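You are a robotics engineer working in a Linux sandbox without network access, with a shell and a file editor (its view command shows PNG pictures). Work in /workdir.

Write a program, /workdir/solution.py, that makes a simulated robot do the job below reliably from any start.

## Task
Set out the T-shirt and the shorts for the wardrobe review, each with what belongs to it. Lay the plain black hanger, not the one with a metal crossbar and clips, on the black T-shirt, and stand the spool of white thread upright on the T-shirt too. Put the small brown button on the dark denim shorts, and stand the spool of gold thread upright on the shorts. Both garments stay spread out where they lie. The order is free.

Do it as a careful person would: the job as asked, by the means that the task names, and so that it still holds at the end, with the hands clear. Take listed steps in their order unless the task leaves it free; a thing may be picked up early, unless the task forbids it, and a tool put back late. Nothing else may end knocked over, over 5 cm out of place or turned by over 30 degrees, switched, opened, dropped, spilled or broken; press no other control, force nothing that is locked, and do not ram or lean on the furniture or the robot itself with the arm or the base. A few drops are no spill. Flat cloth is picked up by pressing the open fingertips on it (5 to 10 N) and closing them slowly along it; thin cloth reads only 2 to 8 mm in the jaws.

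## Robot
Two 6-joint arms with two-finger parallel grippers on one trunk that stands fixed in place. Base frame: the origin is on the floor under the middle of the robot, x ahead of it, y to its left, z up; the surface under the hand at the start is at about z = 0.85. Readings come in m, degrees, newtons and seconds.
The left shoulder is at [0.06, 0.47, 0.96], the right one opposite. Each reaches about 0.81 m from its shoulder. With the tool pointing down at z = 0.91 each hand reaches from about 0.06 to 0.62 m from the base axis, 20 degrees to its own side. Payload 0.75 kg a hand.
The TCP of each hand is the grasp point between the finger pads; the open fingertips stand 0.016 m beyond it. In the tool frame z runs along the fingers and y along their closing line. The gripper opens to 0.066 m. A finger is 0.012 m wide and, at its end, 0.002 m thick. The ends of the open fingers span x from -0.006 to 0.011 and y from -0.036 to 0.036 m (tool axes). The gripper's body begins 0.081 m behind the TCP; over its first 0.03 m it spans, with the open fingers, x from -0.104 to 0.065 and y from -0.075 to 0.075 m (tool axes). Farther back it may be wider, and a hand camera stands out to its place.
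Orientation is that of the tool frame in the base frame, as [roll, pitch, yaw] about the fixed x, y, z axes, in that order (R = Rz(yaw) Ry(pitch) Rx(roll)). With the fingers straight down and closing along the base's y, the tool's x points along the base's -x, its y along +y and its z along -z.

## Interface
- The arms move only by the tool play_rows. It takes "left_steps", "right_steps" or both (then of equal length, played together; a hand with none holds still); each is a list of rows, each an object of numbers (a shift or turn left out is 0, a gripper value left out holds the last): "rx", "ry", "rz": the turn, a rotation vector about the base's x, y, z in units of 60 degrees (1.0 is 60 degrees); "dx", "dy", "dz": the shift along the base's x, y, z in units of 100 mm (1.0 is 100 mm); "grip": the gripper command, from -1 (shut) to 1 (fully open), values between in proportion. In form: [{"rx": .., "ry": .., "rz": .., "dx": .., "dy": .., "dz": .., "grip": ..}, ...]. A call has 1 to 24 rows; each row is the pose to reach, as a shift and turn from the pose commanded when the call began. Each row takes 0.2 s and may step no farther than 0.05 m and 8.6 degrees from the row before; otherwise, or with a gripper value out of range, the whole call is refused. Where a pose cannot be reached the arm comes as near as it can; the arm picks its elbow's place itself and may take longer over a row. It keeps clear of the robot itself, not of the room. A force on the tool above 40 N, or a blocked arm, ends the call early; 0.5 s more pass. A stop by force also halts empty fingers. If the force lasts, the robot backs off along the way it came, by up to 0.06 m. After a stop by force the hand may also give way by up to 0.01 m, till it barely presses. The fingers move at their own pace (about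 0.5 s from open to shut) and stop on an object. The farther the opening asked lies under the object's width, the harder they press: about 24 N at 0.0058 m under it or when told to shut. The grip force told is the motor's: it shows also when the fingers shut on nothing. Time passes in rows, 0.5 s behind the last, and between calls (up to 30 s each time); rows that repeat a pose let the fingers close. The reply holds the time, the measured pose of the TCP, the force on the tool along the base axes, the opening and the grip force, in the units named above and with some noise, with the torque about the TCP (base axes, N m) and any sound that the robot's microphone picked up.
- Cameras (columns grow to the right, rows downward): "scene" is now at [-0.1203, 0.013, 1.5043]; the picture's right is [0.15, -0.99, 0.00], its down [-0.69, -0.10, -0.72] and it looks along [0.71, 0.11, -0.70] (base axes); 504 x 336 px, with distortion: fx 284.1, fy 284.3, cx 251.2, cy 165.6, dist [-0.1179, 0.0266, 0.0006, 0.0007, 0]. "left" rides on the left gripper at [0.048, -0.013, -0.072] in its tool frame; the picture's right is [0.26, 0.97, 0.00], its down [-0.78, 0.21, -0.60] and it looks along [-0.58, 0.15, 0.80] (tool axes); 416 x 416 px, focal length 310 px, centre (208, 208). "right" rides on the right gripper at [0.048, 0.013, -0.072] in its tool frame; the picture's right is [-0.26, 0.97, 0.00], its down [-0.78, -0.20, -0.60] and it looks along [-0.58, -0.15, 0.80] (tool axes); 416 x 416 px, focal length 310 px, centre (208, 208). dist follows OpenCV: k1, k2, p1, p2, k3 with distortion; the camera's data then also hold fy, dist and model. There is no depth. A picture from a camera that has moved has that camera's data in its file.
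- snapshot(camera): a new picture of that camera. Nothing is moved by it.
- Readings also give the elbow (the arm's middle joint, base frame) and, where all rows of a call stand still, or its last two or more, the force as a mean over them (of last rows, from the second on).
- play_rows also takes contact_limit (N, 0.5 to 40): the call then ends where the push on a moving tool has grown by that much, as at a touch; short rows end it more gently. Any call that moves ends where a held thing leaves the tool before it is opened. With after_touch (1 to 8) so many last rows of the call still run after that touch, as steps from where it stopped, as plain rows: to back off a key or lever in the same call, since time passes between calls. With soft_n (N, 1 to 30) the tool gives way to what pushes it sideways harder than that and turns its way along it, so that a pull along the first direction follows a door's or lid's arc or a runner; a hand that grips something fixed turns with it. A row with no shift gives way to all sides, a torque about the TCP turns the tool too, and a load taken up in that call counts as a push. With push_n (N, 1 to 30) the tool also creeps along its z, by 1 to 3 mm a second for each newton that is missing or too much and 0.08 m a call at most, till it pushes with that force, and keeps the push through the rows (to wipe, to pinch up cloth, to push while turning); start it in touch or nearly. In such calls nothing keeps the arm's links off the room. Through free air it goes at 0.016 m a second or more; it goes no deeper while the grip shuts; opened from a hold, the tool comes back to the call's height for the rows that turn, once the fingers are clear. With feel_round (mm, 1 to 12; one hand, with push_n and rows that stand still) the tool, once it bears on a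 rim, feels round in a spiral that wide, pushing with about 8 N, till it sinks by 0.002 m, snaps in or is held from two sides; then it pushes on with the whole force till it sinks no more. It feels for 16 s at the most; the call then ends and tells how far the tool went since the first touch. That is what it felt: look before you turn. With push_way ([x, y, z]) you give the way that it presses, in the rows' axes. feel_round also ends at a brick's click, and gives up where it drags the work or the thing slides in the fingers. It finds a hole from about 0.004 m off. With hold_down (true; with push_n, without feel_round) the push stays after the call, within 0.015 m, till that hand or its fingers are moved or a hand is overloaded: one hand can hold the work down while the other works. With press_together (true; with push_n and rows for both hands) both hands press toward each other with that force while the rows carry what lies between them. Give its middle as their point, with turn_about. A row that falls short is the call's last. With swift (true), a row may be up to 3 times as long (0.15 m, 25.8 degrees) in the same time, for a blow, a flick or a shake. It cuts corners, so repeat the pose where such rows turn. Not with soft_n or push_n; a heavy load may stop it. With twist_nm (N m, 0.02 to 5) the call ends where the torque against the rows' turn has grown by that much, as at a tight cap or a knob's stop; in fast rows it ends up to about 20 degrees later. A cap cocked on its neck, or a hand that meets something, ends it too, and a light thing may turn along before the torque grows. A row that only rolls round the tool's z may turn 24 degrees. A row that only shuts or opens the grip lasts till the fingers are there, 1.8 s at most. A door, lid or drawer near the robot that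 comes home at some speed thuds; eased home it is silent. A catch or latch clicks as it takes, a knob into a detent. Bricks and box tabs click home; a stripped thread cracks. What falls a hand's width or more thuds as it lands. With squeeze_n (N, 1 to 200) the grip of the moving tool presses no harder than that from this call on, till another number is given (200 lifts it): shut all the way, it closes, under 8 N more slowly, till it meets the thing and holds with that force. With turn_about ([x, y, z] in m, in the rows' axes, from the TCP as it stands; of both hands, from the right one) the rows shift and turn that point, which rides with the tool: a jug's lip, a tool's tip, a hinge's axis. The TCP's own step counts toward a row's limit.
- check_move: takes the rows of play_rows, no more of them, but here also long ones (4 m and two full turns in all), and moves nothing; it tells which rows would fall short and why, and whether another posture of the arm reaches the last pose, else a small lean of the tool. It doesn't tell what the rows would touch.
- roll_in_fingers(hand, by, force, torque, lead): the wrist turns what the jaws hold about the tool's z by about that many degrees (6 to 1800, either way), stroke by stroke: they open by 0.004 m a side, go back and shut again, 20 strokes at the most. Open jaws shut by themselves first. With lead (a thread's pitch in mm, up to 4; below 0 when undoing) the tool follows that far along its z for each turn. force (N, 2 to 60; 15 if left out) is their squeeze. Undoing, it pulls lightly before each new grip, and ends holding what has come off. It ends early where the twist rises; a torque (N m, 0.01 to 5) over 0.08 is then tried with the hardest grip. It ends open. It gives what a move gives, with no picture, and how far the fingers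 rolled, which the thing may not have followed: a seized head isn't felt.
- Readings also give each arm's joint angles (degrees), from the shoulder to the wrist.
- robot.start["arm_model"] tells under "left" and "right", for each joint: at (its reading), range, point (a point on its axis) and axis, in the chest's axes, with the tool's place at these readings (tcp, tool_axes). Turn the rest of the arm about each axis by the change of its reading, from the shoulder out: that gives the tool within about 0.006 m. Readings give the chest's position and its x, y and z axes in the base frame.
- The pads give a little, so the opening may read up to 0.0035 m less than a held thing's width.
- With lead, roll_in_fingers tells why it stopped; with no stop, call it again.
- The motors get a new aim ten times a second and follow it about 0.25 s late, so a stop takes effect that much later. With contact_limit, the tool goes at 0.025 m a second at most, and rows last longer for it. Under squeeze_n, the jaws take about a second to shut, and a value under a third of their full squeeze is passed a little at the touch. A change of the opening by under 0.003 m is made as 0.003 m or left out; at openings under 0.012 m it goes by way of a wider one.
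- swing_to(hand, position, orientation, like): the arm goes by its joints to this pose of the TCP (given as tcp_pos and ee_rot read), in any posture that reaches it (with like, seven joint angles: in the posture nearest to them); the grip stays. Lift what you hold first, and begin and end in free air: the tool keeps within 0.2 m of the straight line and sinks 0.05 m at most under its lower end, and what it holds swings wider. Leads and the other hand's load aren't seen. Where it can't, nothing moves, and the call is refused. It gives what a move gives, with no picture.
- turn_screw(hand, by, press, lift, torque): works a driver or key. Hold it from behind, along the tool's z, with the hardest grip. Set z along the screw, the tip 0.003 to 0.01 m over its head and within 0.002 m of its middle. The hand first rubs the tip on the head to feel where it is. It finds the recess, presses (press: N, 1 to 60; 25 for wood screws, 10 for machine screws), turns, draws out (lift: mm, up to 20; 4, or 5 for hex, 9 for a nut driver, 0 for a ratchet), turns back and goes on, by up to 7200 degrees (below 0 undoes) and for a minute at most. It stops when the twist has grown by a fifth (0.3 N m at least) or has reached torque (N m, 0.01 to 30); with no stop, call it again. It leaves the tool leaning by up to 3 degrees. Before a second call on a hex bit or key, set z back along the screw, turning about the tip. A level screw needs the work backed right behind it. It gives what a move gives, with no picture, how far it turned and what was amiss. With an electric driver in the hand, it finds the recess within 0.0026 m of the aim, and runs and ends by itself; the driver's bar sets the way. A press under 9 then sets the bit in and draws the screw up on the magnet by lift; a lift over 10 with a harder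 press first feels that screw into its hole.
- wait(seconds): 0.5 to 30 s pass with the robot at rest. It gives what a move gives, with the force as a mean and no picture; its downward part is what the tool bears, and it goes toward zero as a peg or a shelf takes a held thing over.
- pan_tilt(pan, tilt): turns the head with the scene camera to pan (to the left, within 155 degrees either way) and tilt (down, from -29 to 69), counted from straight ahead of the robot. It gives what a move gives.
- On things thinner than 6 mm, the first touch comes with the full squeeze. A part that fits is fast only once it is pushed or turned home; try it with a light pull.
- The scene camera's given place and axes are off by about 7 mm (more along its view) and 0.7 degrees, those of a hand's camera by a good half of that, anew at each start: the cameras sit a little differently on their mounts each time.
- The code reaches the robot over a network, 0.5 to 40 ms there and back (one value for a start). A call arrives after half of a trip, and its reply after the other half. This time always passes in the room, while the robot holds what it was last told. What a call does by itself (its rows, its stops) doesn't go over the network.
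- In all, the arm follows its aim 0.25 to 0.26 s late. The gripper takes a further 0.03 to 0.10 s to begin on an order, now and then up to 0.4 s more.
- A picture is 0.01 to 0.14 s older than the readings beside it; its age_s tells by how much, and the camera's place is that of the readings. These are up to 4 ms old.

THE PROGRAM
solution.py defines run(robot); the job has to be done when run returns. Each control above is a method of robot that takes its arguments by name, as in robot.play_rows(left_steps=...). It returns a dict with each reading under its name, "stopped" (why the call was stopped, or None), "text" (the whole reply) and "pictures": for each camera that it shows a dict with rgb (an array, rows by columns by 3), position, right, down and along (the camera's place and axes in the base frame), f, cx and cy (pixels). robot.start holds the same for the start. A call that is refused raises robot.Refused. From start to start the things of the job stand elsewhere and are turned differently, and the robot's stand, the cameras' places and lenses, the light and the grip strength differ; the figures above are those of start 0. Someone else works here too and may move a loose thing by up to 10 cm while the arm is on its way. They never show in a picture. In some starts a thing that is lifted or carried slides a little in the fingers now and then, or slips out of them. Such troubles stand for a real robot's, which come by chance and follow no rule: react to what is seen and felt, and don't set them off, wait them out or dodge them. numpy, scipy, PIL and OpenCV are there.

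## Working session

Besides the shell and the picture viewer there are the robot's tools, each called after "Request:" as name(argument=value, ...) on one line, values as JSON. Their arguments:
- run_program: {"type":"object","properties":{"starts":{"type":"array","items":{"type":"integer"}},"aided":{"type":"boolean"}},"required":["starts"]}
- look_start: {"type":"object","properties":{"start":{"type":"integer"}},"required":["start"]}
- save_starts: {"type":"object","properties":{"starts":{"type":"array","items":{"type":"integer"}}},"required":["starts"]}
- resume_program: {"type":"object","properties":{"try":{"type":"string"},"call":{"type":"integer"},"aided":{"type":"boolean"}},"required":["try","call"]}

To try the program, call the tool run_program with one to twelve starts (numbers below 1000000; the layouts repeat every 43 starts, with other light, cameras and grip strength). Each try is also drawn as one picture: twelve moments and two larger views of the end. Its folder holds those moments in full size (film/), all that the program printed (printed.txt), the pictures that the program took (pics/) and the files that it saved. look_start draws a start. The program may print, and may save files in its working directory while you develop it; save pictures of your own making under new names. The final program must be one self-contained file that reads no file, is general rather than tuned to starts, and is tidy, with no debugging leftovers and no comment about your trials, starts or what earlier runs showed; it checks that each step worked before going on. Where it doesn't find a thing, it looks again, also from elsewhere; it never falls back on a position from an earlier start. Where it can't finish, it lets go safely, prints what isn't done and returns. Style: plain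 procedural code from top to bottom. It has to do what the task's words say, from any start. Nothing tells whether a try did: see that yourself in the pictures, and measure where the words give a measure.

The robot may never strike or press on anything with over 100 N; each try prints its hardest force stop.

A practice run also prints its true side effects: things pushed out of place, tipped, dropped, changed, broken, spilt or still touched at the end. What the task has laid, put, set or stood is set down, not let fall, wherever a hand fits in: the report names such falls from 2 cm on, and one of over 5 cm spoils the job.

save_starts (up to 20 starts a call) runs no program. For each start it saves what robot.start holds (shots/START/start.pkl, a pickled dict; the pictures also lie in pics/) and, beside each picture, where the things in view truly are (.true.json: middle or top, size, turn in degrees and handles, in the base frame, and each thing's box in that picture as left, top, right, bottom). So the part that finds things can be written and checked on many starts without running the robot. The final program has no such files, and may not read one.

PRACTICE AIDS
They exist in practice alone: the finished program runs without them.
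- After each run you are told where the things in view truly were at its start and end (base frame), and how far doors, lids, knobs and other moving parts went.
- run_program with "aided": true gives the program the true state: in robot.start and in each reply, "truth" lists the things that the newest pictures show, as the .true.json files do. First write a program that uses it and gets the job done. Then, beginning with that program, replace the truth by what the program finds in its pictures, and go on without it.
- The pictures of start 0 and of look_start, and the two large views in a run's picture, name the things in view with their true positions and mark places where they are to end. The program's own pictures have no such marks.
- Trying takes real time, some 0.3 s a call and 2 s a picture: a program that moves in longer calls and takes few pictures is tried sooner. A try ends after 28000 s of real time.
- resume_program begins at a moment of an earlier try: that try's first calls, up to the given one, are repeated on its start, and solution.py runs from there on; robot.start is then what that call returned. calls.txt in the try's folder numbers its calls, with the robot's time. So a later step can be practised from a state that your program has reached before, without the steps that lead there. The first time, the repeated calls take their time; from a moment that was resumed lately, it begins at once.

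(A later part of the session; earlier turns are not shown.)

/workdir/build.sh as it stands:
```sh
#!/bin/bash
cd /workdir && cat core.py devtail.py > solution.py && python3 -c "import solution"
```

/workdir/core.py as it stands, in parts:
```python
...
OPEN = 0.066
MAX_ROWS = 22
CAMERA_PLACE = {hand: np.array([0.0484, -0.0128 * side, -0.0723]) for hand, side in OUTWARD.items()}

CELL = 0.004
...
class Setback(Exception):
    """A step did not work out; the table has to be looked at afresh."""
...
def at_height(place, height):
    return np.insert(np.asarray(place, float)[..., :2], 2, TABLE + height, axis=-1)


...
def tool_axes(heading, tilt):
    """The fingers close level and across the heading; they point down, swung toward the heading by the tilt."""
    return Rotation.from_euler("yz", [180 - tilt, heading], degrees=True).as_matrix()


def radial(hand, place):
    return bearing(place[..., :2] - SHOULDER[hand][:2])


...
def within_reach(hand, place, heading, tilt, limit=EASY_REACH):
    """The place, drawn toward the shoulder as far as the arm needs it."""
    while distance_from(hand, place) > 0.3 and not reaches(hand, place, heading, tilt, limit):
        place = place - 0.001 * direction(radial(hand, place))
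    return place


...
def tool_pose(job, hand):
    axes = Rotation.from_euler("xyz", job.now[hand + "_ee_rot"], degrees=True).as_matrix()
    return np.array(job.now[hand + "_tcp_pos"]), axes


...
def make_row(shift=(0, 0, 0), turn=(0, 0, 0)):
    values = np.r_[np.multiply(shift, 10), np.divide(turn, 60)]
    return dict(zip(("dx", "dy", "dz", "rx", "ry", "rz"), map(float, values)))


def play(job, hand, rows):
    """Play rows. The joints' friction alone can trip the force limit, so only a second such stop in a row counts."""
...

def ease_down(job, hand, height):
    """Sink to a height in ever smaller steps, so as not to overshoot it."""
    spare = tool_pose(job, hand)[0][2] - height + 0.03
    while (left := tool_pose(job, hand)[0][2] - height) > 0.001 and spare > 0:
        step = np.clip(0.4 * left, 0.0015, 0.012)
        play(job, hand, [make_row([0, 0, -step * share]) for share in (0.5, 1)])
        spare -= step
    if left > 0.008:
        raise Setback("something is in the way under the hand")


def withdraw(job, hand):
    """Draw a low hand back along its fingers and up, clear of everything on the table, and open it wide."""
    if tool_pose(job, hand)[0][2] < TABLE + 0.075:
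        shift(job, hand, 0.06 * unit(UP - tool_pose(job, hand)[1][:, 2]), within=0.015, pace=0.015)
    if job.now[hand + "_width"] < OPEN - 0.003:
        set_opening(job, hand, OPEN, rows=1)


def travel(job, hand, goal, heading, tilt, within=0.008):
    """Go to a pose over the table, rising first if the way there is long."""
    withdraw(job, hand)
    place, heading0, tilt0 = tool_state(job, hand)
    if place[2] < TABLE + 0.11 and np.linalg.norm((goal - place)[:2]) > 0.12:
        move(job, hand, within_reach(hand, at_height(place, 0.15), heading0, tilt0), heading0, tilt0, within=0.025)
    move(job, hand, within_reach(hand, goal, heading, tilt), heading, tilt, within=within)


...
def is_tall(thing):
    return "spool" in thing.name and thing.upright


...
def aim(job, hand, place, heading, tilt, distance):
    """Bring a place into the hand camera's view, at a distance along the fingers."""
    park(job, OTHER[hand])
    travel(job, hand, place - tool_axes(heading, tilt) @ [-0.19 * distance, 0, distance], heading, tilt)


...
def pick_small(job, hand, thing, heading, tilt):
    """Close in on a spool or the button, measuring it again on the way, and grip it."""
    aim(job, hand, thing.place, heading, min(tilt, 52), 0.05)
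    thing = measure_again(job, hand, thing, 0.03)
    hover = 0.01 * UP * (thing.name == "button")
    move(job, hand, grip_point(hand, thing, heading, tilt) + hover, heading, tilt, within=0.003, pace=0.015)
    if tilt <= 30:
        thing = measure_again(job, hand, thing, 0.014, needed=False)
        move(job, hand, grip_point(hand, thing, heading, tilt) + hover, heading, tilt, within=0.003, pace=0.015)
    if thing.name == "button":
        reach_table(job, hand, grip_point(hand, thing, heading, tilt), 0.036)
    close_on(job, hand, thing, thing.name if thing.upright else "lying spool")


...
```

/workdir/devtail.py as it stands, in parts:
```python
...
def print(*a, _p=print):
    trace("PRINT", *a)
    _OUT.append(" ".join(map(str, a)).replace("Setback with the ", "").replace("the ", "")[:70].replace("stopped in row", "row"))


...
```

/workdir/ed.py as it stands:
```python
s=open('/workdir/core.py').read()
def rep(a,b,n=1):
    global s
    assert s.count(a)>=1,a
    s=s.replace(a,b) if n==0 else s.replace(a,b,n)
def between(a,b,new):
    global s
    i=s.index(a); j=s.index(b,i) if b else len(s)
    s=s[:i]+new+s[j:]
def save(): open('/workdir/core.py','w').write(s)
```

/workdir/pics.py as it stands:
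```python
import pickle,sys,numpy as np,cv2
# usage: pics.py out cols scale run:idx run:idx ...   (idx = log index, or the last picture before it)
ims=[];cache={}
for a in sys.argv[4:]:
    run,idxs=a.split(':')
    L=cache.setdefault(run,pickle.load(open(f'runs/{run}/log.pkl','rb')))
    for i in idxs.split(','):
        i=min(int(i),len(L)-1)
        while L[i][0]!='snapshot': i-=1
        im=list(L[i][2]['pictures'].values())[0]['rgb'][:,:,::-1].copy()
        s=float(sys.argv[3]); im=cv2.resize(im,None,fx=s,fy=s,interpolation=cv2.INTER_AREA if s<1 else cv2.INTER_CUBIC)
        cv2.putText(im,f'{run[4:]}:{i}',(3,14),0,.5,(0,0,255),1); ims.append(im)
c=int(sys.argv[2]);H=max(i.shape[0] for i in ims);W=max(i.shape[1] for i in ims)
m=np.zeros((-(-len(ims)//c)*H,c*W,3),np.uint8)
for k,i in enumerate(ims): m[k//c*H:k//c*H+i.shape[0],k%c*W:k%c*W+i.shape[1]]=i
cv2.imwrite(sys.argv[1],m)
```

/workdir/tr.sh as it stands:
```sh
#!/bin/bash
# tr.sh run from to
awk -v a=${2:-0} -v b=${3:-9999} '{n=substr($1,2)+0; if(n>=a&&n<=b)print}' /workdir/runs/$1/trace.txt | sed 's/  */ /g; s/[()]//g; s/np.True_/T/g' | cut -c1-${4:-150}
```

```bash
cd /workdir && ./tr.sh 031_start64 0 330 130 | head -48; cat showlog.py
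```

```text
[11] survey {'hanger': [ 0.463, -0. , 0.854], 0.96, True, 'gold spool': [0.305, 0.489, 0.871], 0.81, True, 'white spool': [0.646, 
[14] seen hanger [0.4603, 0.0173, 0.8551], 1.6, 0.98 1.0
[16] seen hanger [0.4434, 0.1289, 0.855 ], 1.3, 0.71 1.0
[16] PRINT Setback with the hanger: the hanger is not where it was
[23] seen hanger [ 0.4682, -0.026 , 0.8558], 0.2, 1.0 0.88
[28] seen hanger [0.4608, 0.019 , 0.8564], 1.5, 0.95 1.0
[30] seen hanger [0.4624, 0.023 , 0.8564], 1.0, 1.0 1.0
[46] MARK closed hanger 0.0048 [0.3541 0.0226 0.8703]
[50] MARK carried [ 0.3204 -0.0033 0.9105]
[86] MARK release [ 0.3209 -0.0028 0.8699]
[94] seen hanger [ 0.4115, -0.0437, 0.8579], 343.5, 0.96 1.0
[97] seen hanger [ 0.4155, -0.0534, 0.8579], 343.7, 0.95 1.0
[112] seen hanger [ 0.4198, -0.0555, 0.8565], 343.2, 0.98 1.0
[115] MARK closed hanger 0.0152 [ 0.4129 -0.0625 0.8679]
[124] PRINT Setback with the hanger: stopped in row 5 right hand: the held thing left the tool; the commanded pose is now the meas
[130] seen hanger [ 0.5731, -0.4394, 0.8563], 303.7, 0.9 1.0
[134] seen white spool [0.6535, 0.0221, 0.8746], [0.03, 0.01, 1. ], 0.93 0.99
[136] seen white spool [0.6204, 0.0135, 0.8778], [0.06, 0.03, 1. ], 0.76 0.99
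[136] PRINT Setback with the white spool: the white spool is not where it was
[140] seen white spool [ 0.5682, -0.032 , 0.8622], [ 0.66, 0.73, -0.17], 0.91 0.99
[145] seen white spool [ 0.5611, -0.0161, 0.8739], [0.56, 0.83, 0.02], 0.94 1.0
[147] seen white spool [ 0.564 , -0.0179, 0.8726], [0.56, 0.83, 0.02], 0.96 1.0
[149] MARK closed white spool 0.024 [ 0.5657 -0.0186 0.8799]
[152] PRINT Setback with the white spool: stopped in row 4 right hand: the held thing left the tool; the commanded pose is now the
[157] seen white spool [ 0.5536, -0.041 , 0.8723], [ 0.54, 0.84, -0.05], 0.94 1.0
[160] seen white spool [ 0.5602, -0.0483, 0.8716], [0.53, 0.85, 0.01], 0.95 1.0
[162] seen white spool [ 0.5608, -0.0493, 0.8703], [0.52, 0.85, 0.01], 0.96 1.0
[163] MARK closed white spool 0.0248 [ 0.5607 -0.0474 0.8794]
[169] MARK carried [ 0.3444 -0.1596 0.9115]
[197] MARK release [ 0.3461 -0.1583 0.8778]
[204] seen white spool [ 0.3369, -0.1472, 0.8679], [0.63, 0.77, 0.05], 0.94 1.0
[206] seen white spool [ 0.3401, -0.1532, 0.8597], [ 0.65, 0.76, -0.04], 0.92 1.0
[210] seen white spool [ 0.3413, -0.1561, 0.8591], [0.64, 0.76, 0.07], 0.95 1.0
[212] MARK closed white spool 0.0244 [ 0.348 -0.1573 0.8652]
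[223] MARK carried [ 0.348 -0.1586 0.9036]
[239] MARK release [ 0.3501 -0.1555 0.884 ]
[247] PRINT Setback with the white spool: the right hand does not get to its place
[251] PRINT Setback with the white spool: the right hand does not get to its place
[256] seen white spool [ 0.3369, -0.1482, 0.8754], [0.04, 0.01, 1. ], 0.97 1.0
[260] PRINT Setback with the white spool: the right hand does not get to its place
[264] PRINT Setback with the white spool: the right hand does not get to its place
[268] PRINT Setback with the white spool: the right hand does not get to its place
[273] seen white spool [ 0.3306, -0.1406, 0.8775], [ 0.04, -0.05, 1. ], 0.97 1.0
[277] PRINT Setback with the white spool: the right hand does not get to its place
[300] PRINT Setback with the gold spool: the right hand does not get to its place
[304] PRINT Setback with the gold spool: the right hand does not get to its place
[308] PRINT Setback with the gold spool: the right hand does not get to its place
[312] PRINT Setback with the gold spool: the right hand does not get to its place
import pickle,sys,numpy as np
L=pickle.load(open(f'runs/{sys.argv[1]}/log.pkl','rb')); a,b=int(sys.argv[2]),int(sys.argv[3])
for i in range(a,min(b,len(L))):
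    n,kw,r=L[i]
    if n!='play_rows': print(i,n,kw); continue
    h=[k for k in kw if k.endswith('steps')][0][:-6]; row=kw[h+'_steps'][-1]
    print(i,h[0],len(kw[h+'_steps']),'cmd',[round(row.get(k,0)*100,1) for k in('dx','dy','dz')],round(row['grip'],2) if 'grip' in row else '',r[h+'_tcp_pos'],'F',r[h+'_contact_force'],r.get(h+'_mean force',''),r[h+'_width'],r['stopped'] or '')
```

```bash
cd /workdir && python - <<'EOF'
import pickle,numpy as np
L=pickle.load(open('runs/031_start64/log.pkl','rb'))
for i in list(range(211,224,2))+list(range(239,257))+[258,259]:
    n,kw,r=L[i]
    if n!='play_rows': print(i,n); continue
    h=[k for k in kw if k.endswith('steps')][0][:-6]; row=kw[h+'_steps'][-1]
    print(i,h[0],len(kw[h+'_steps']),[round(row.get(k,0)*100) for k in('dx','dy','dz')],[round(row.get(k,0)*60) for k in('rx','ry','rz')],np.round(r[h+'_tcp_pos'],3),np.round(r[h+'_ee_rot']),'J',np.round(r[h+'_joint angles']))
print(L[245][2]['text'][:600])
for j in L[0][2]['arm_model']['right']['joints'] if 'joints' in L[0][2]['arm_model']['right'] else [L[0][2]['arm_model']['right']]: print(str(j)[:200])
EOF
python pics.py tmp/b.png 4 0.7 031_start64:14,16,134,136
```

```text
211 r 8 [0, 0, 0] [0, 0, 0] [ 0.348 -0.157  0.865] [-180.  -36. -130.] J [ 48.  46.   0.  63.  -2. 107.  -2.]
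213 r 2 [-1, 2, 11] [1, -1, 0] [ 0.338 -0.145  0.913] [ 180.  -34. -129.] J [ 50.  42.   0.  60.  -1. 112.  -1.]
215 r 13 [1, -1, -6] [24, -20, 0] [ 0.337 -0.147  0.913] [-180.   45. -130.] J [ 49.   1.   0. 132.  22.   2. -23.]
217 r 5 [0, 0, -4] [7, -6, 1] [ 0.337 -0.147  0.914] [-180.   46. -130.] J [ 49.   1.   0. 132.  23.   1. -24.]
219 r 6 [11, -11, -10] [7, -5, 0] [ 0.337 -0.146  0.915] [-179.   46. -129.] J [ 49.   1.   0. 132.  24.   1. -25.]
221 r 6 [11, -11, -10] [7, -5, 0] [ 0.348 -0.156  0.92 ] [ 180.   57. -130.] J [ 45.   1.   0. 139. -14. -17.  11.]
223 r 2 [0, 0, -2] [0, 0, 0] [ 0.348 -0.158  0.902] [ 180.   55. -130.] J [ 46.   4.   0. 139. -12. -18.   9.]
239 r 8 [0, 0, 0] [0, 0, 0] [ 0.351 -0.156  0.885] [ 180.   57. -130.] J [ 46.   8.   0. 140.  -8. -25.   5.]
240 r 5 [-19, -22, 53] [0, 0, 0] [ 0.328 -0.179  0.915] [ 180.   54. -130.] J [ 45.  -3.   0. 143. -17. -14.  14.]
241 r 3 [4, 2, 22] [2, -2, -1] [ 0.331 -0.18   0.933] [-180.   56. -131.] J [ 45.  -6.   0. 143. -15. -14.  12.]
242 r 3 [0, 0, 0] [0, 0, 0] [ 0.331 -0.18   0.934] [-180.   56. -130.] J [ 45.  -6.   0. 143. -15. -14.  12.]
243 r 13 [-4, 7, 55] [-42, 37, -1] [ 0.33  -0.181  0.937] [ 179.   51. -132.] J [ 46.  -8.   0. 140. -44.  -4.  42.]
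244 r 11 [-3, 8, 52] [-38, 33, 0] [ 0.329 -0.18   0.937] [ 179.   50. -131.] J [ 46.  -8.   0. 139. -62.  -3.  60.]
245 r 11 [-2, 7, 52] [-38, 33, -1] [ 0.33  -0.18   0.938] [ 180.   50. -131.] J [ 46.  -8.   0. 139. -64.  -3.  61.]
246 r 11 [-3, 8, 51] [-38, 33, -1] [ 0.329 -0.18   0.938] [ 179.   49. -131.] J [ 46.  -8.   0. 139. -81.  -3.  79.]
247 r 11 [-2, 7, 51] [-37, 32, -1] [ 0.33  -0.18   0.938] [ 180.   50. -131.] J [ 46.  -8.   0. 139. -81.  -3.  79.]
248 r 11 [-3, 7, 51] [-37, 32, -1] [ 0.33  -0.179  0.939] [ 180.   50. -131.] J [ 46.  -8.   0. 139. -81.  -3.  79.]
249 r 11 [-3, 7, 51] [-37, 32, -1] [ 0.33  -0.18   0.938] [-180.   49. -131.] J [ 46.  -8.   0. 139. -85.  -2.  83.]
250 r 11 [-3, 7, 51] [-37, 33, -1] [ 0.33  -0.18   0.938] [ 180.   49. -131.] J [  46.   -8.    0.  139. -103.   -2.  101.]
251 r 11 [-3, 8, 51] [-37, 32, -1] [ 0.33  -0.18   0.939] [ 180.   48. -131.] J [  46.   -8.    0.  138. -124.   -3.  122.]
252 r 11 [-3, 7, 51] [-36, 32, -1] [ 0.33  -0.18   0.939] [-180.   48. -131.] J [  46.   -8.    0.  138. -134.   -4.  132.]
253 r 11 [-3, 8, 50] [-36, 32, -1] [ 0.329 -0.178  0.955] [ 179.   37. -132.] J [  46.   -8.    0.  128. -174.  -23.  173.]
254 r 9 [-2, 5, 35] [-28, 24, -1] [ 0.33  -0.178  0.966] [ 178.   34. -132.] J [  46.   -8.    0.  124. -174.  -30.  172.]
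255 snapshot
256 r 8 [1, 22, -40] [-27, 21, 0] [ 0.331 -0.177  0.964] [ 178.   31. -131.] J [  46.   -6.    0.  122. -174.  -33.  172.]
258 r 8 [0, 21, -35] [-23, 18, 0] [ 0.332 -0.175  0.958] [ 178.   28. -131.] J [  45.   -4.    0.  119. -174.  -38.  172.]
259 r 8 [-2, 20, -33] [-22, 16, 0] [ 0.333 -0.175  0.955] [ 178.   26. -130.] J [  45.   -3.    0.  118. -174.  -40.  171.]
time: 336.1
left_tcp_pos: [0.2731, 0.6829, 1.0912]
left_ee_rot: [-179.7, 0.8, -135.1]
left_contact_force: [0.5, -0.3, 0.7]
left_moment: [-0.01, 0.01, 0.02]
left_width: 0.066
left_grasp_force: 0.1
left_joint angles: [-45.2, -11.3, 0.0, 96.5, 0.3, 94.1, -0.3]
left_elbow: [0.06, 0.47, 1.266]
right_tcp_pos: [0.33, -0.1802, 0.9382]
right_ee_rot: [179.9, 50.0, -130.8]
right_contact_force: [4.4, -1.3, -3.3]
right_moment: [0.29, 0.04, 0.26]
right_width: 0.066
right_grasp_force: 0.1
right_joint angles: [45.6, -7.7, 0.0, 139.2, -63.5, -3.1, 61.2]
right_elbow: [0.0731, -0.457, 1.265]
right hand out of re
{'at': [53.18, 22.95, 0.0, 61.41, 0.03, 96.32, 52.99], 'range': [[-175.0, 175.0], [-104.0, 70.0], [0.0, 0.0], [2.0, 178.0], [-175.0, 175.0], [-105.0, 126.0], [-175.0, 175.0]], 'point': [[0.06, -0.47, 
```

View /workdir/tmp/b.png

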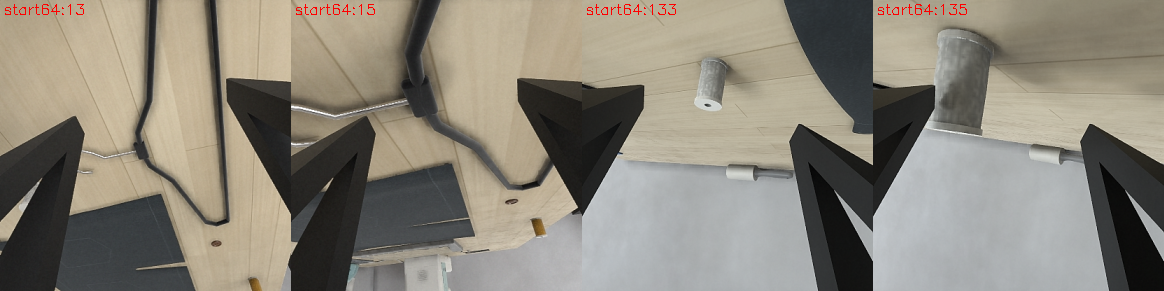

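```bash
cd /workdir && python - <<'EOF'
import pickle,numpy as np,os
for run in sorted(os.listdir('runs')):
    if run<'023' or not os.path.exists(f'runs/{run}/log.pkl'): continue
    L=pickle.load(open(f'runs/{run}/log.pkl','rb')); out=[]
    for h in('left','right'):
        J=np.array([r[h+'_joint angles'] for n,k,r in L if n=='play_rows'])
        sh=sum('reach' in r['text'] and h+'_steps' in k for n,k,r in L if n=='play_rows')
        if J[:,5].min()<15 or sh: out.append(f"{h[0]} J6min {J[:,5].min():.0f} |J5|max {abs(J[:,4]).max():.0f} short {sh}")
    if out: print(run[1:],*out,end=' | ')
L=pickle.load(open('runs/031_start64/log.pkl','rb')); print(); print(L[243][2]['text'][560:1100])
EOF
sed -n '/^19[0-9] \|^20[0-9] /p' runs/031_start64/calls.txt | head -3; grep -c . runs/031_start64/calls.txt
```

```text
23_start3 r J6min -25 |J5|max 10 short 0 | 24_start43 r J6min 6 |J5|max 22 short 0 | 24_start45 r J6min -13 |J5|max 16 short 4 | 24_start50 r J6min 4 |J5|max 20 short 0 | 24_start53 r J6min 5 |J5|max 6 short 0 | 24_start56 r J6min 14 |J5|max 8 short 0 | 25_start12 l J6min 5 |J5|max 13 short 0 r J6min 37 |J5|max 20 short 56 | 25_start50 r J6min -22 |J5|max 19 short 0 | 25_start55 r J6min -10 |J5|max 14 short 2 | 26_start58 r J6min 6 |J5|max 10 short 0 | 26_start59 r J6min -13 |J5|max 8 short 0 | 27_start98 l J6min 13 |J5|max 4 short 0 | 28_start101 r J6min 10 |J5|max 10 short 0 | 28_start86 r J6min 7 |J5|max 26 short 0 | 28_start87 r J6min -8 |J5|max 18 short 0 | 28_start89 r J6min -10 |J5|max 12 short 0 | 28_start96 r J6min -22 |J5|max 15 short 2 | 28_start99 r J6min 14 |J5|max 8 short 0 | 30_start21 l J6min 9 |J5|max 7 short 0 | 30_start29 r J6min -33 |J5|max 5 short 1 | 31_start29 r J6min -1 |J5|max 10 short 0 | 31_start64 r J6min -88 |J5|max 174 short 457 | 31_start70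 r J6min 4 |J5|max 5 short 0 | 31_start73 r J6min 2 |J5|max 10 short 0 | 31_start74 r J6min -7 |J5|max 23 short 0 | 
[0.073, -0.4561, 1.2652]
right hand out of reach, approached as far as the arm can: row 2 (row 2: the arm can't take that pose from this posture; short by 0.004 m and 4.0 degrees)
right joints allow a turn about the tool's z of: [140.0, -230.0]
chest position: [-0.0002, 0.0001, 0.9599]
chest axes: [[1.0, 0.0, 0.0], [0.0, 1.0, 0.0], [0.0, 0.0, 1.0]]
head pan, tilt: [-22.0, 48.0]
190 267.7 s play_rows
191 268.6 s play_rows
192 269.6 s play_rows
750
```

```bash
cd /workdir && python - <<'EOF'
import pickle,numpy as np
L=pickle.load(open('runs/031_start64/log.pkl','rb'))
for i in range(131,141):
    n,kw,r=L[i]
    if n!='play_rows': print(i,n,kw); continue
    h=[k for k in kw if k.endswith('steps')][0][:-6]; row=kw[h+'_steps'][-1]
    print(i,h[0],len(kw[h+'_steps']),[round(row.get(k,0)*100) for k in('dx','dy','dz')],np.round(r[h+'_tcp_pos'],3),np.round(r[h+'_ee_rot']),r[h+'_contact_force'])
EOF
python pics.py tmp/b.png 3 0.9 031_start64:134,136,140
```

```text
131 l 23 [278, -564, -130] [0.547 0.125 0.954] [-180.   38.  145.] [-15.8, 12.7, -1.4]
132 l 3 [17, -30, 1] [0.566 0.094 0.955] [180.  40. 143.] [-18.0, 14.5, -3.1]
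133 snapshot {'camera': 'left'}
134 l 4 [52, -45, -57] [0.617 0.049 0.896] [-180.   52.  143.] [-19.4, 15.5, 2.5]
135 snapshot {'camera': 'left'}
136 l 6 [-21, 16, 54] [0.6   0.062 0.928] [180.  50. 143.] [20.6, -15.5, -3.8]
137 l 3 [-4, 3, 21] [0.596 0.065 0.95 ] [180.  52. 143.] [22.0, -16.3, -3.0]
138 l 4 [-55, 14, 12] [0.542 0.077 0.967] [-180.   41.  141.] [19.6, -16.0, -1.0]
139 snapshot {'camera': 'left'}
140 l 23 [-247, 555, 113] [0.291 0.63  1.105] [-180.    5. -146.] [-8.2, -7.1, -12.1]
```

View /workdir/tmp/b.png

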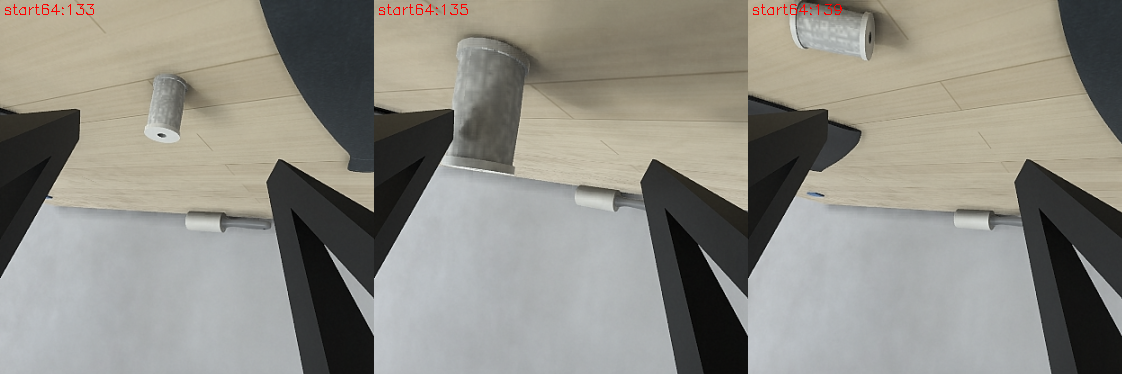

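```bash
cd /workdir && python - <<'EOF'
from ed import *
rep('''def travel(job, hand, goal, heading, tilt, within=0.008):
    """Go to a pose over the table, rising first if the way there is long."""
    withdraw(job, hand)
''','''def unwind(job, hand):
    """Rows that straighten the wrist can wind up the forearm till it sticks; a swing by the joints undoes that."""
    shoulder, *_, roll, bend, _ = job.now[hand + "_joint angles"]
    if bend < 15 and abs(roll) > 30:
        place = tool_pose(job, hand)[0]
        heading = radial(hand, place)
        goal = within_reach(hand, at_height(place, 0.2), heading, 10)
        turn = Rotation.from_matrix(tool_axes(heading, 10)).as_euler("xyz", degrees=True)
        job.now = job.robot.swing_to(hand=hand, position=goal.tolist(), orientation=turn.tolist(),
                                     like=[shoulder, 0, 0, 90, 0, 80, 0])


def travel(job, hand, goal, heading, tilt, within=0.008):
    """Go to a pose over the table, rising first if the way there is long."""
    withdraw(job, hand)
    unwind(job, hand)
''')
rep('''    """Close in on a spool or the button, measuring it again on the way, and grip it."""
    aim(job, hand, thing.place, heading, min(tilt, 52), 0.05)
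''','''    """Close in on a spool or the button, measuring it again with the fingertips still above it, and grip it."""
    aim(job, hand, thing.place, heading, min(tilt, 52), np.interp(tilt, [20, 52], [0.06, 0.075]) if is_tall(thing) else 0.05)
''')
rep('''    aim(job, hand, thing.place, heading, min(tilt, 52), np.interp(tilt, [20, 52], [0.06, 0.075]) if is_tall(thing) else 0.05)
''','''    distance = np.interp(tilt, [20, 52], [0.06, 0.075]) if is_tall(thing) else 0.05
    aim(job, hand, thing.place, heading, min(tilt, 52), distance)
''')
save()
EOF
./build.sh; sed -n 243,250p runs/031_start64/calls.txt | tr '\n' ';'; python - <<'EOF'
import pickle
L=pickle.load(open('/workdir/runs/031_start64/log.pkl','rb'))
print(len(L), [ (i,L[i][2]['time']) for i in (243,247,254)])
EOF
grep -E " 33[4-9]\.| 34[0-9]\." runs/031_start64/calls.txt | tr '\n' ';'
```

```text
243 334.5 s play_rows;244 335.4 s play_rows;245 336.1 s play_rows;246 337.1 s play_rows;247 337.9 s play_rows;248 338.6 s play_rows;249 339.3 s play_rows;250 340.4 s play_rows;751 [(243, 334.5), (247, 337.9), (254, 344.7)]
243 334.5 s play_rows;244 335.4 s play_rows;245 336.1 s play_rows;246 337.1 s play_rows;247 337.9 s play_rows;248 338.6 s play_rows;249 339.3 s play_rows;250 340.4 s play_rows;251 341.6 s play_rows;252 342.5 s play_rows;253 343.8 s play_rows;254 344.7 s play_rows;255 344.7 s snapshot;256 346.2 s play_rows;257 347.0 s play_rows;258 347.7 s play_rows;259 348.4 s play_rows;260 349.2 s play_rows;261 349.9 s play_rows;
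```

Request:
resume_program(try="031_start64", call=247)

```text
start 64: the program ran to its end; ended at 548 s after 137 calls; force stops 0; side effects: none; picture: runs/032_start64/film.png
truly, at the start (base frame, m): T-shirt hanger middle [0.466, -0.01, 0.854], turned -90.0 degrees; black T-shirt middle [0.548, -0.47, 0.852], its own corners (two of the hem, then the upper outer ends) [[0.26, -0.235, 0.852], [0.26, -0.705, 0.852], [0.727, -0.78, 0.851], [0.728, -0.161, 0.851]], the middle of its top edge [0.812, -0.47, 0.852], 100% lying open; thread spool middle [0.65, 0.024, 0.871], turned -66.0 degrees; button middle [0.387, 0.274, 0.852], turned 107.0 degrees; denim shorts middle [0.649, 0.35, 0.853], its own corners (two of the hem, then the upper outer ends) [[0.463, 0.613, 0.852], [0.463, 0.087, 0.852], [0.837, 0.151, 0.855], [0.837, 0.547, 0.859]], the middle of its top edge [0.838, 0.35, 0.852], 100% lying open; gold topstitching thread middle [0.308, 0.482, 0.871], turned -17.0 degrees
truly, at the end (base frame, m): T-shirt hanger middle [0.553, -0.46, 0.858], turned -147.0 degrees; black T-shirt middle [0.548, -0.47, 0.852], its own corners (two of the hem, then the upper outer ends) [[0.26, -0.237, 0.852], [0.26, -0.705, 0.852], [0.727, -0.78, 0.851], [0.728, -0.161, 0.851]], the middle of its top edge [0.812, -0.47, 0.852], 100% lying open; thread spool middle [0.513, -0.57, 0.875], turned -55.0 degrees; button middle [0.57, 0.249, 0.857], turned 119.0 degrees; denim shorts middle [0.649, 0.35, 0.853], its own corners (two of the hem, then the upper outer ends) [[0.463, 0.613, 0.852], [0.463, 0.086, 0.852], [0.837, 0.15, 0.853], [0.837, 0.549, 0.857]], the middle of its top edge [0.838, 0.35, 0.852], 100% lying open; gold topstitching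 thread middle [0.608, 0.439, 0.876], turned -21.0 degrees
Done. x1
```

Request:
resume_program(try="031_start64", call=254)

```text
start 64: the program ran to its end; ended at 570 s after 154 calls; force stops 0; side effects: none; picture: runs/033_start64/film.png
truly, at the start (base frame, m): T-shirt hanger middle [0.466, -0.01, 0.854], turned -90.0 degrees; black T-shirt middle [0.548, -0.47, 0.852], its own corners (two of the hem, then the upper outer ends) [[0.26, -0.235, 0.852], [0.26, -0.705, 0.852], [0.727, -0.78, 0.851], [0.728, -0.161, 0.851]], the middle of its top edge [0.812, -0.47, 0.852], 100% lying open; thread spool middle [0.65, 0.024, 0.871], turned -66.0 degrees; button middle [0.387, 0.274, 0.852], turned 107.0 degrees; denim shorts middle [0.649, 0.35, 0.853], its own corners (two of the hem, then the upper outer ends) [[0.463, 0.613, 0.852], [0.463, 0.087, 0.852], [0.837, 0.151, 0.855], [0.837, 0.547, 0.859]], the middle of its top edge [0.838, 0.35, 0.852], 100% lying open; gold topstitching thread middle [0.308, 0.482, 0.871], turned -17.0 degrees
truly, at the end (base frame, m): T-shirt hanger middle [0.553, -0.46, 0.858], turned -147.0 degrees; black T-shirt middle [0.547, -0.467, 0.852], its own corners (two of the hem, then the upper outer ends) [[0.26, -0.237, 0.852], [0.277, -0.705, 0.852], [0.716, -0.774, 0.851], [0.728, -0.161, 0.851]], the middle of its top edge [0.809, -0.472, 0.852], 100% lying open; thread spool middle [0.511, -0.571, 0.873], turned -45.0 degrees; button middle [0.571, 0.249, 0.857], turned 117.0 degrees; denim shorts middle [0.649, 0.35, 0.853], its own corners (two of the hem, then the upper outer ends) [[0.463, 0.613, 0.852], [0.463, 0.086, 0.852], [0.837, 0.15, 0.853], [0.837, 0.549, 0.857]], the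 middle of its top edge [0.838, 0.35, 0.852], 100% lying open; gold topstitching thread middle [0.611, 0.44, 0.876], turned -22.0 degrees
Done. x1
```

```bash
cd /workdir && python - <<'EOF'
import pickle,numpy as np
for run in('032_start64','033_start64'):
  L=pickle.load(open(f'runs/{run}/log.pkl','rb'))
  for i,(n,kw,r) in enumerate(L):
    if n=='swing_to': print(run,i,kw['position'],np.round(r['right_tcp_pos'],3),r['right_joint angles'],r['stopped'],L[i-1][2]['time'],r['time'])
EOF
./tr.sh 033_start64 0 100 140 | grep -E "white|PRINT"|cut -c1-140; python showlog.py 033_start64 24 62 | cut -c1-120
```

```text
[10] survey {'gold spool': [0.305, 0.489, 0.871], 0.81, True, 'white spool': [ 0.342, -0.134, 0.871], 0.85, True, 'button': [0.382, 0.281, 0
[16] survey {'gold spool': [0.304, 0.489, 0.871], 0.8, True, 'white spool': [ 0.344, -0.135, 0.871], 0.85, True, 'button': [0.382, 0.28 , 0.
[22] survey {'gold spool': [0.3 , 0.489, 0.871], 0.76, True, 'white spool': [ 0.341, -0.134, 0.871], 0.85, True, 'button': [0.384, 0.281, 0.
[40] seen white spool [ 0.3372, -0.1296, 0.8769], [ 0.03, -0.06, 1. ], 0.97 0.96
[42] seen white spool [ 0.3398, -0.1328, 0.8744], [ 0.02, -0.07, 1. ], 0.97 0.96
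[44] seen white spool [ 0.3432, -0.1363, 0.8721], [ 0.02, -0.06, 1. ], 0.98 0.96
[46] MARK closed white spool 0.0248 [ 0.343 -0.1369 0.8804]
[79] seen white spool [ 0.5202, -0.5652, 0.8747], [-0.08, -0.03, 1. ], 0.96 0.96
24 l 11 cmd [283.2, 13.2, -0.8]  [0.511, 0.5357, 1.0661] F [-18.4, -2.3, -9.6]  0.066 
25 snapshot {'camera': 'left'}
26 l 12 cmd [-269.3, -186.8, 3.9]  [0.2474, 0.346, 1.0737] F [10.4, -5.4, 6.8]  0.066 
27 snapshot {'camera': 'left'}
28 l 11 cmd [271.5, -23.5, -3.7]  [0.5121, 0.3246, 1.0658] F [-17.9, 4.8, -9.6]  0.066 
29 l 2 cmd [6.8, -2.1, 4.2]  [0.5201, 0.3221, 1.0702] F [-20.2, 5.9, -11.6]  0.066 
30 snapshot {'camera': 'left'}
31 l 12 cmd [-245.6, -201.6, -0.2]  [0.2781, 0.1208, 1.0628] F [3.9, -1.5, -0.9]  0.066 
32 l 2 cmd [-3.6, -0.3, 7.2]  [0.2742, 0.119, 1.0639] F [0.9, 0.3, -8.9]  0.066 
33 snapshot {'camera': 'left'}
34 l 23 cmd [-2.1, 563.1, 26.1]  [0.2698, 0.6818, 1.1057] F [-8.9, -9.5, -10.9]  0.066 
35 l 2 cmd [2.3, 0.3, -15.7]  [0.2724, 0.6837, 1.0959] F [1.1, 1.9, 8.6]  0.066 
36 r 19 cmd [193.6, 183.3, -70.0]  [0.4212, -0.5331, 1.0199] F [-12.6, 2.4, -4.2]  0.066 
37 snapshot {'camera': 'right'}
38 r 21 cmd [-94.6, 380.1, -18.8]  [0.3297, -0.1553, 1.0] F [-10.9, -13.3, -4.9]  0.066 
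39 snapshot {'camera': 'right'}
40 r 4 cmd [0.3, 16.9, -63.1]  [0.3308, -0.1363, 0.942] F [2.4, 0.8, 6.5]  0.066 
41 snapshot {'camera': 'right'}
42 r 5 cmd [9.0, 3.5, -58.6]  [0.3382, -0.1315, 0.8825] F [0.2, 2.0, 5.3]  0.066 
43 snapshot {'camera': 'right'}
44 r 2 cmd [5.0, -4.8, -1.4]  [0.3424, -0.1362, 0.8803] F [1.3, 2.5, 6.2]  0.066 
45 r 8 cmd [0, 0, 0] -1.0 [0.343, -0.1369, 0.8804] F [0.7, 2.0, 9.4] [1.15, 2.21, 7.36] 0.0248 
46 r 3 cmd [0.0, 0.0, 28.0]  [0.3405, -0.1405, 0.8889] F [-1.9, -0.6, -9.0]  0.0248 
47 r 3 cmd [2.5, 3.6, 19.5]  [0.3439, -0.1374, 0.9071] F [0.4, -0.6, -9.5]  0.0248 
48 r 5 cmd [28.0, -71.8, 1.3]  [0.3741, -0.2051, 0.9143] F [12.6, 12.2, -1.4]  0.024 
49 r 6 cmd [25.8, -75.8, -5.9]  [0.3987, -0.2807, 0.9105] F [14.7, 8.8, -2.1]  0.024 
50 r 5 cmd [29.3, -72.0, -2.1]  [0.4266, -0.3528, 0.9097] F [2.0, 1.6, -5.0]  0.024 
51 r 5 cmd [29.4, -71.7, -1.3]  [0.4556, -0.425, 0.9171] F [-15.3, -0.6, -1.6]  0.024 
52 r 5 cmd [28.4, -71.2, -8.7]  [0.4847, -0.4944, 0.9076] F [-16.0, 1.2, -2.2]  0.024 
53 r 5 cmd [27.3, -73.6, 0.8]  [0.5128, -0.5671, 0.9085] F [-18.7, 4.0, -2.3]  0.024 
54 r 2 cmd [0.0, 0.0, -8.0]  [0.5149, -0.5674, 0.9038] F [-1.7, 0.5, 4.5]  0.024 
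55 r 2 cmd [0.0, 0.0, -6.2]  [0.5154, -0.5677, 0.8986] F [2.5, -0.9, 5.9]  0.024 
56 r 2 cmd [0.0, 0.0, -4.1]  [0.5157, -0.5691, 0.896] F [3.6, -0.8, 8.6]  0.024 
57 r 2 cmd [0.0, 0.0, -3.0]  [0.516, -0.5705, 0.8947] F [3.2, -0.7, 9.4]  0.024 
58 r 2 cmd [0.0, 0.0, -2.5]  [0.5159, -0.5738, 0.8943] F [5.0, -2.2, 12.3]  0.024 
59 r 2 cmd [0.0, 0.0, -2.4]  [0.5163, -0.5739, 0.894] F [7.8, -4.1, 17.7]  0.024 
60 r 2 cmd [0.0, 0.0, -2.2]  [0.517, -0.5739, 0.8939] F [9.4, -3.8, 19.6]  0.024 
61 r 2 cmd [0.0, 0.0, -2.2]  [0.5175, -0.5742, 0.8938] F [8.9, -5.1, 21.9]  0.024 Traceback (most recent call last):
  File "<stdin>", line 5, in <module>
KeyError: 'time'
```

```bash
cd /workdir && python - <<'EOF'
import pickle,numpy as np,os
for run in('032_start64','033_start64'):
  L=pickle.load(open(f'runs/{run}/log.pkl','rb'))
  for i,(n,kw,r) in enumerate(L):
    if n=='swing_to': print(run,i,np.round(kw['position'],3),np.round(r['right_tcp_pos'],3),r['right_joint angles'],r['stopped'],r['time'])
# all ease_down sequences: 2-row calls with half/full dz only
for run in sorted(os.listdir('runs')):
    if run<'024' or not os.path.exists(f'runs/{run}/log.pkl'): continue
    L=pickle.load(open(f'runs/{run}/log.pkl','rb')); seq=[]; out=[]; z0=None
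    for i,(n,kw,r) in enumerate(L):
        ok=False
        if n=='play_rows':
            h=[k for k in kw if k.endswith('steps')][0][:-6]; R=kw[h+'_steps']
            ok=len(R)==2 and R[0].get('dx')==0 and R[0].get('dz',0)<0 and abs(R[0]['dz']*2-R[1]['dz'])<1e-9
            if ok: seq.append((-R[1]['dz']*100,r[h+'_tcp_pos'][2]*1000,r[h+'_contact_force'][2],r[h+'_width']))
        if not ok and seq:
            S=np.array(seq); z=S[:,1]
            # commanded travel during the longest stall (<1.2 mm) after the first movement
            best=max([S[a+1:b+1,0].sum() for a in range(len(S)) for b in range(a,len(S)) if z[a]-z[b]<1.2 and z[0]-z[a]>2]+[0])
            end=max([S[a+1:,0].sum() for a in range(len(S)) if z[a]-z[-1]<1.2]+[0])
            if best>4: out.append(f'{i}:w{S[0,3]*1000:.0f} stall {best:.0f} end {end:.0f} F{S[-1,2]:.0f}')
            seq=[]
    if out: print(run[1:],*out,sep='  ')
EOF
```

```text
032_start64 3 [ 0.329 -0.18   1.05 ] [ 0.329 -0.182  1.045] [47.1, 0.6, 0.0, 92.7, -0.2, 77.6, 0.4] None 340.6
033_start64 3 [ 0.33  -0.178  1.05 ] [ 0.329 -0.18   1.045] [47.2, 0.8, 0.0, 92.4, -0.2, 77.4, 0.3] None 349.0
26_start12  173:w46 stall 6 end 2 F2
31_start70  82:w46 stall 4 end 0 F5
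33_start64  73:w24 stall 12 end 0 F32
```

```bash
cd /workdir && python - <<'EOF'
import pickle,numpy as np,os
N=0;M=[]
for run in sorted(os.listdir('runs')):
    if run<'023' or not os.path.exists(f'runs/{run}/log.pkl'): continue
    L=pickle.load(open(f'runs/{run}/log.pkl','rb')); seq=[]; last={h:L[0][2][h+'_tcp_pos'][2] for h in('left','right')}
    for i,(n,kw,r) in enumerate(L):
        ok=False
        if n=='play_rows':
            h=[k for k in kw if k.endswith('steps')][0][:-6]; R=kw[h+'_steps']
            ok=len(R)==2 and R[0].get('dx')==0 and R[0].get('dz',0)<0 and abs(R[0]['dz']*2-R[1]['dz'])<1e-9
            if ok:
                if not seq: z0=last[h]*1000
                seq.append((-R[1]['dz']*100,r[h+'_tcp_pos'][2]*1000,r[h+'_contact_force'][2],r[h+'_width']))
            last[h]=r[h+'_tcp_pos'][2]
        if not ok and seq:
            S=np.array(seq); N+=1; zs=np.r_[z0,S[:-1,1]]
            k=[a for a in range(len(S)) if 1.51<S[a,0]<11.99]; goal=zs[k[0]]-S[k[0],0]/.4 if k else S[-1,1]-1
            lowest=z0-goal; unmet=-20; worst=(-99,)
            for s,z,f,w in S:
                left=z-goal; unmet+=s
                if left<lowest-1.2: lowest,unmet=left,0
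                if left>1: worst=max(worst,(round(unmet-5-.3*left,1),round(left,1),f))
            M.append((*worst,run,i,S[0,3])); seq=[]
print(N); 
for m in sorted(M,key=lambda m:-m[0])[:8]: print(*m)
EOF
```

```text
160
2.7 5.4 21.9 033_start64 73 0.024
-0.8 1.1 1.2 026_start12 173 0.046
-2.4 1.2 5.9 031_start70 82 0.046
-2.6 1.9 0.8 026_start12 215 0.046
-2.6 2.1 4.5 028_start97 107 0.0244
-2.8 2.6 6.2 030_start21 238 0.0241
-3.4 12.1 5.6 026_start58 237 0.0203
-3.8 11.8 5.6 025_start12 582 0.0203
```

```bash
cd /workdir && python - <<'EOF'
from ed import *
between('def ease_down(','def withdraw(','''def ease_down(job, hand, height):
    """Sink to a height in ever smaller steps, so as not to overshoot it, and stop short where the hand bears."""
    left = lowest = tool_pose(job, hand)[0][2] - height
    unmet = -FRICTION_LAG
    while left > 0.001 and unmet < 0.004 + 0.3 * left:
        step = np.clip(0.4 * left, 0.0015, 0.012)
        play(job, hand, [make_row([0, 0, -step * share]) for share in (0.5, 1)])
        left, unmet = tool_pose(job, hand)[0][2] - height, unmet + step
        if left < lowest - 0.0012:
            lowest, unmet = left, 0
    if left > 0.008:
        raise Setback("something is in the way under the hand")


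''')
rep('''MAX_ROWS = 22
''','''MAX_ROWS = 22
FRICTION_LAG = 0.02
''')
save()
EOF
./build.sh; cp core.py tmp/core_v7.py
```

```text
(no output)
```

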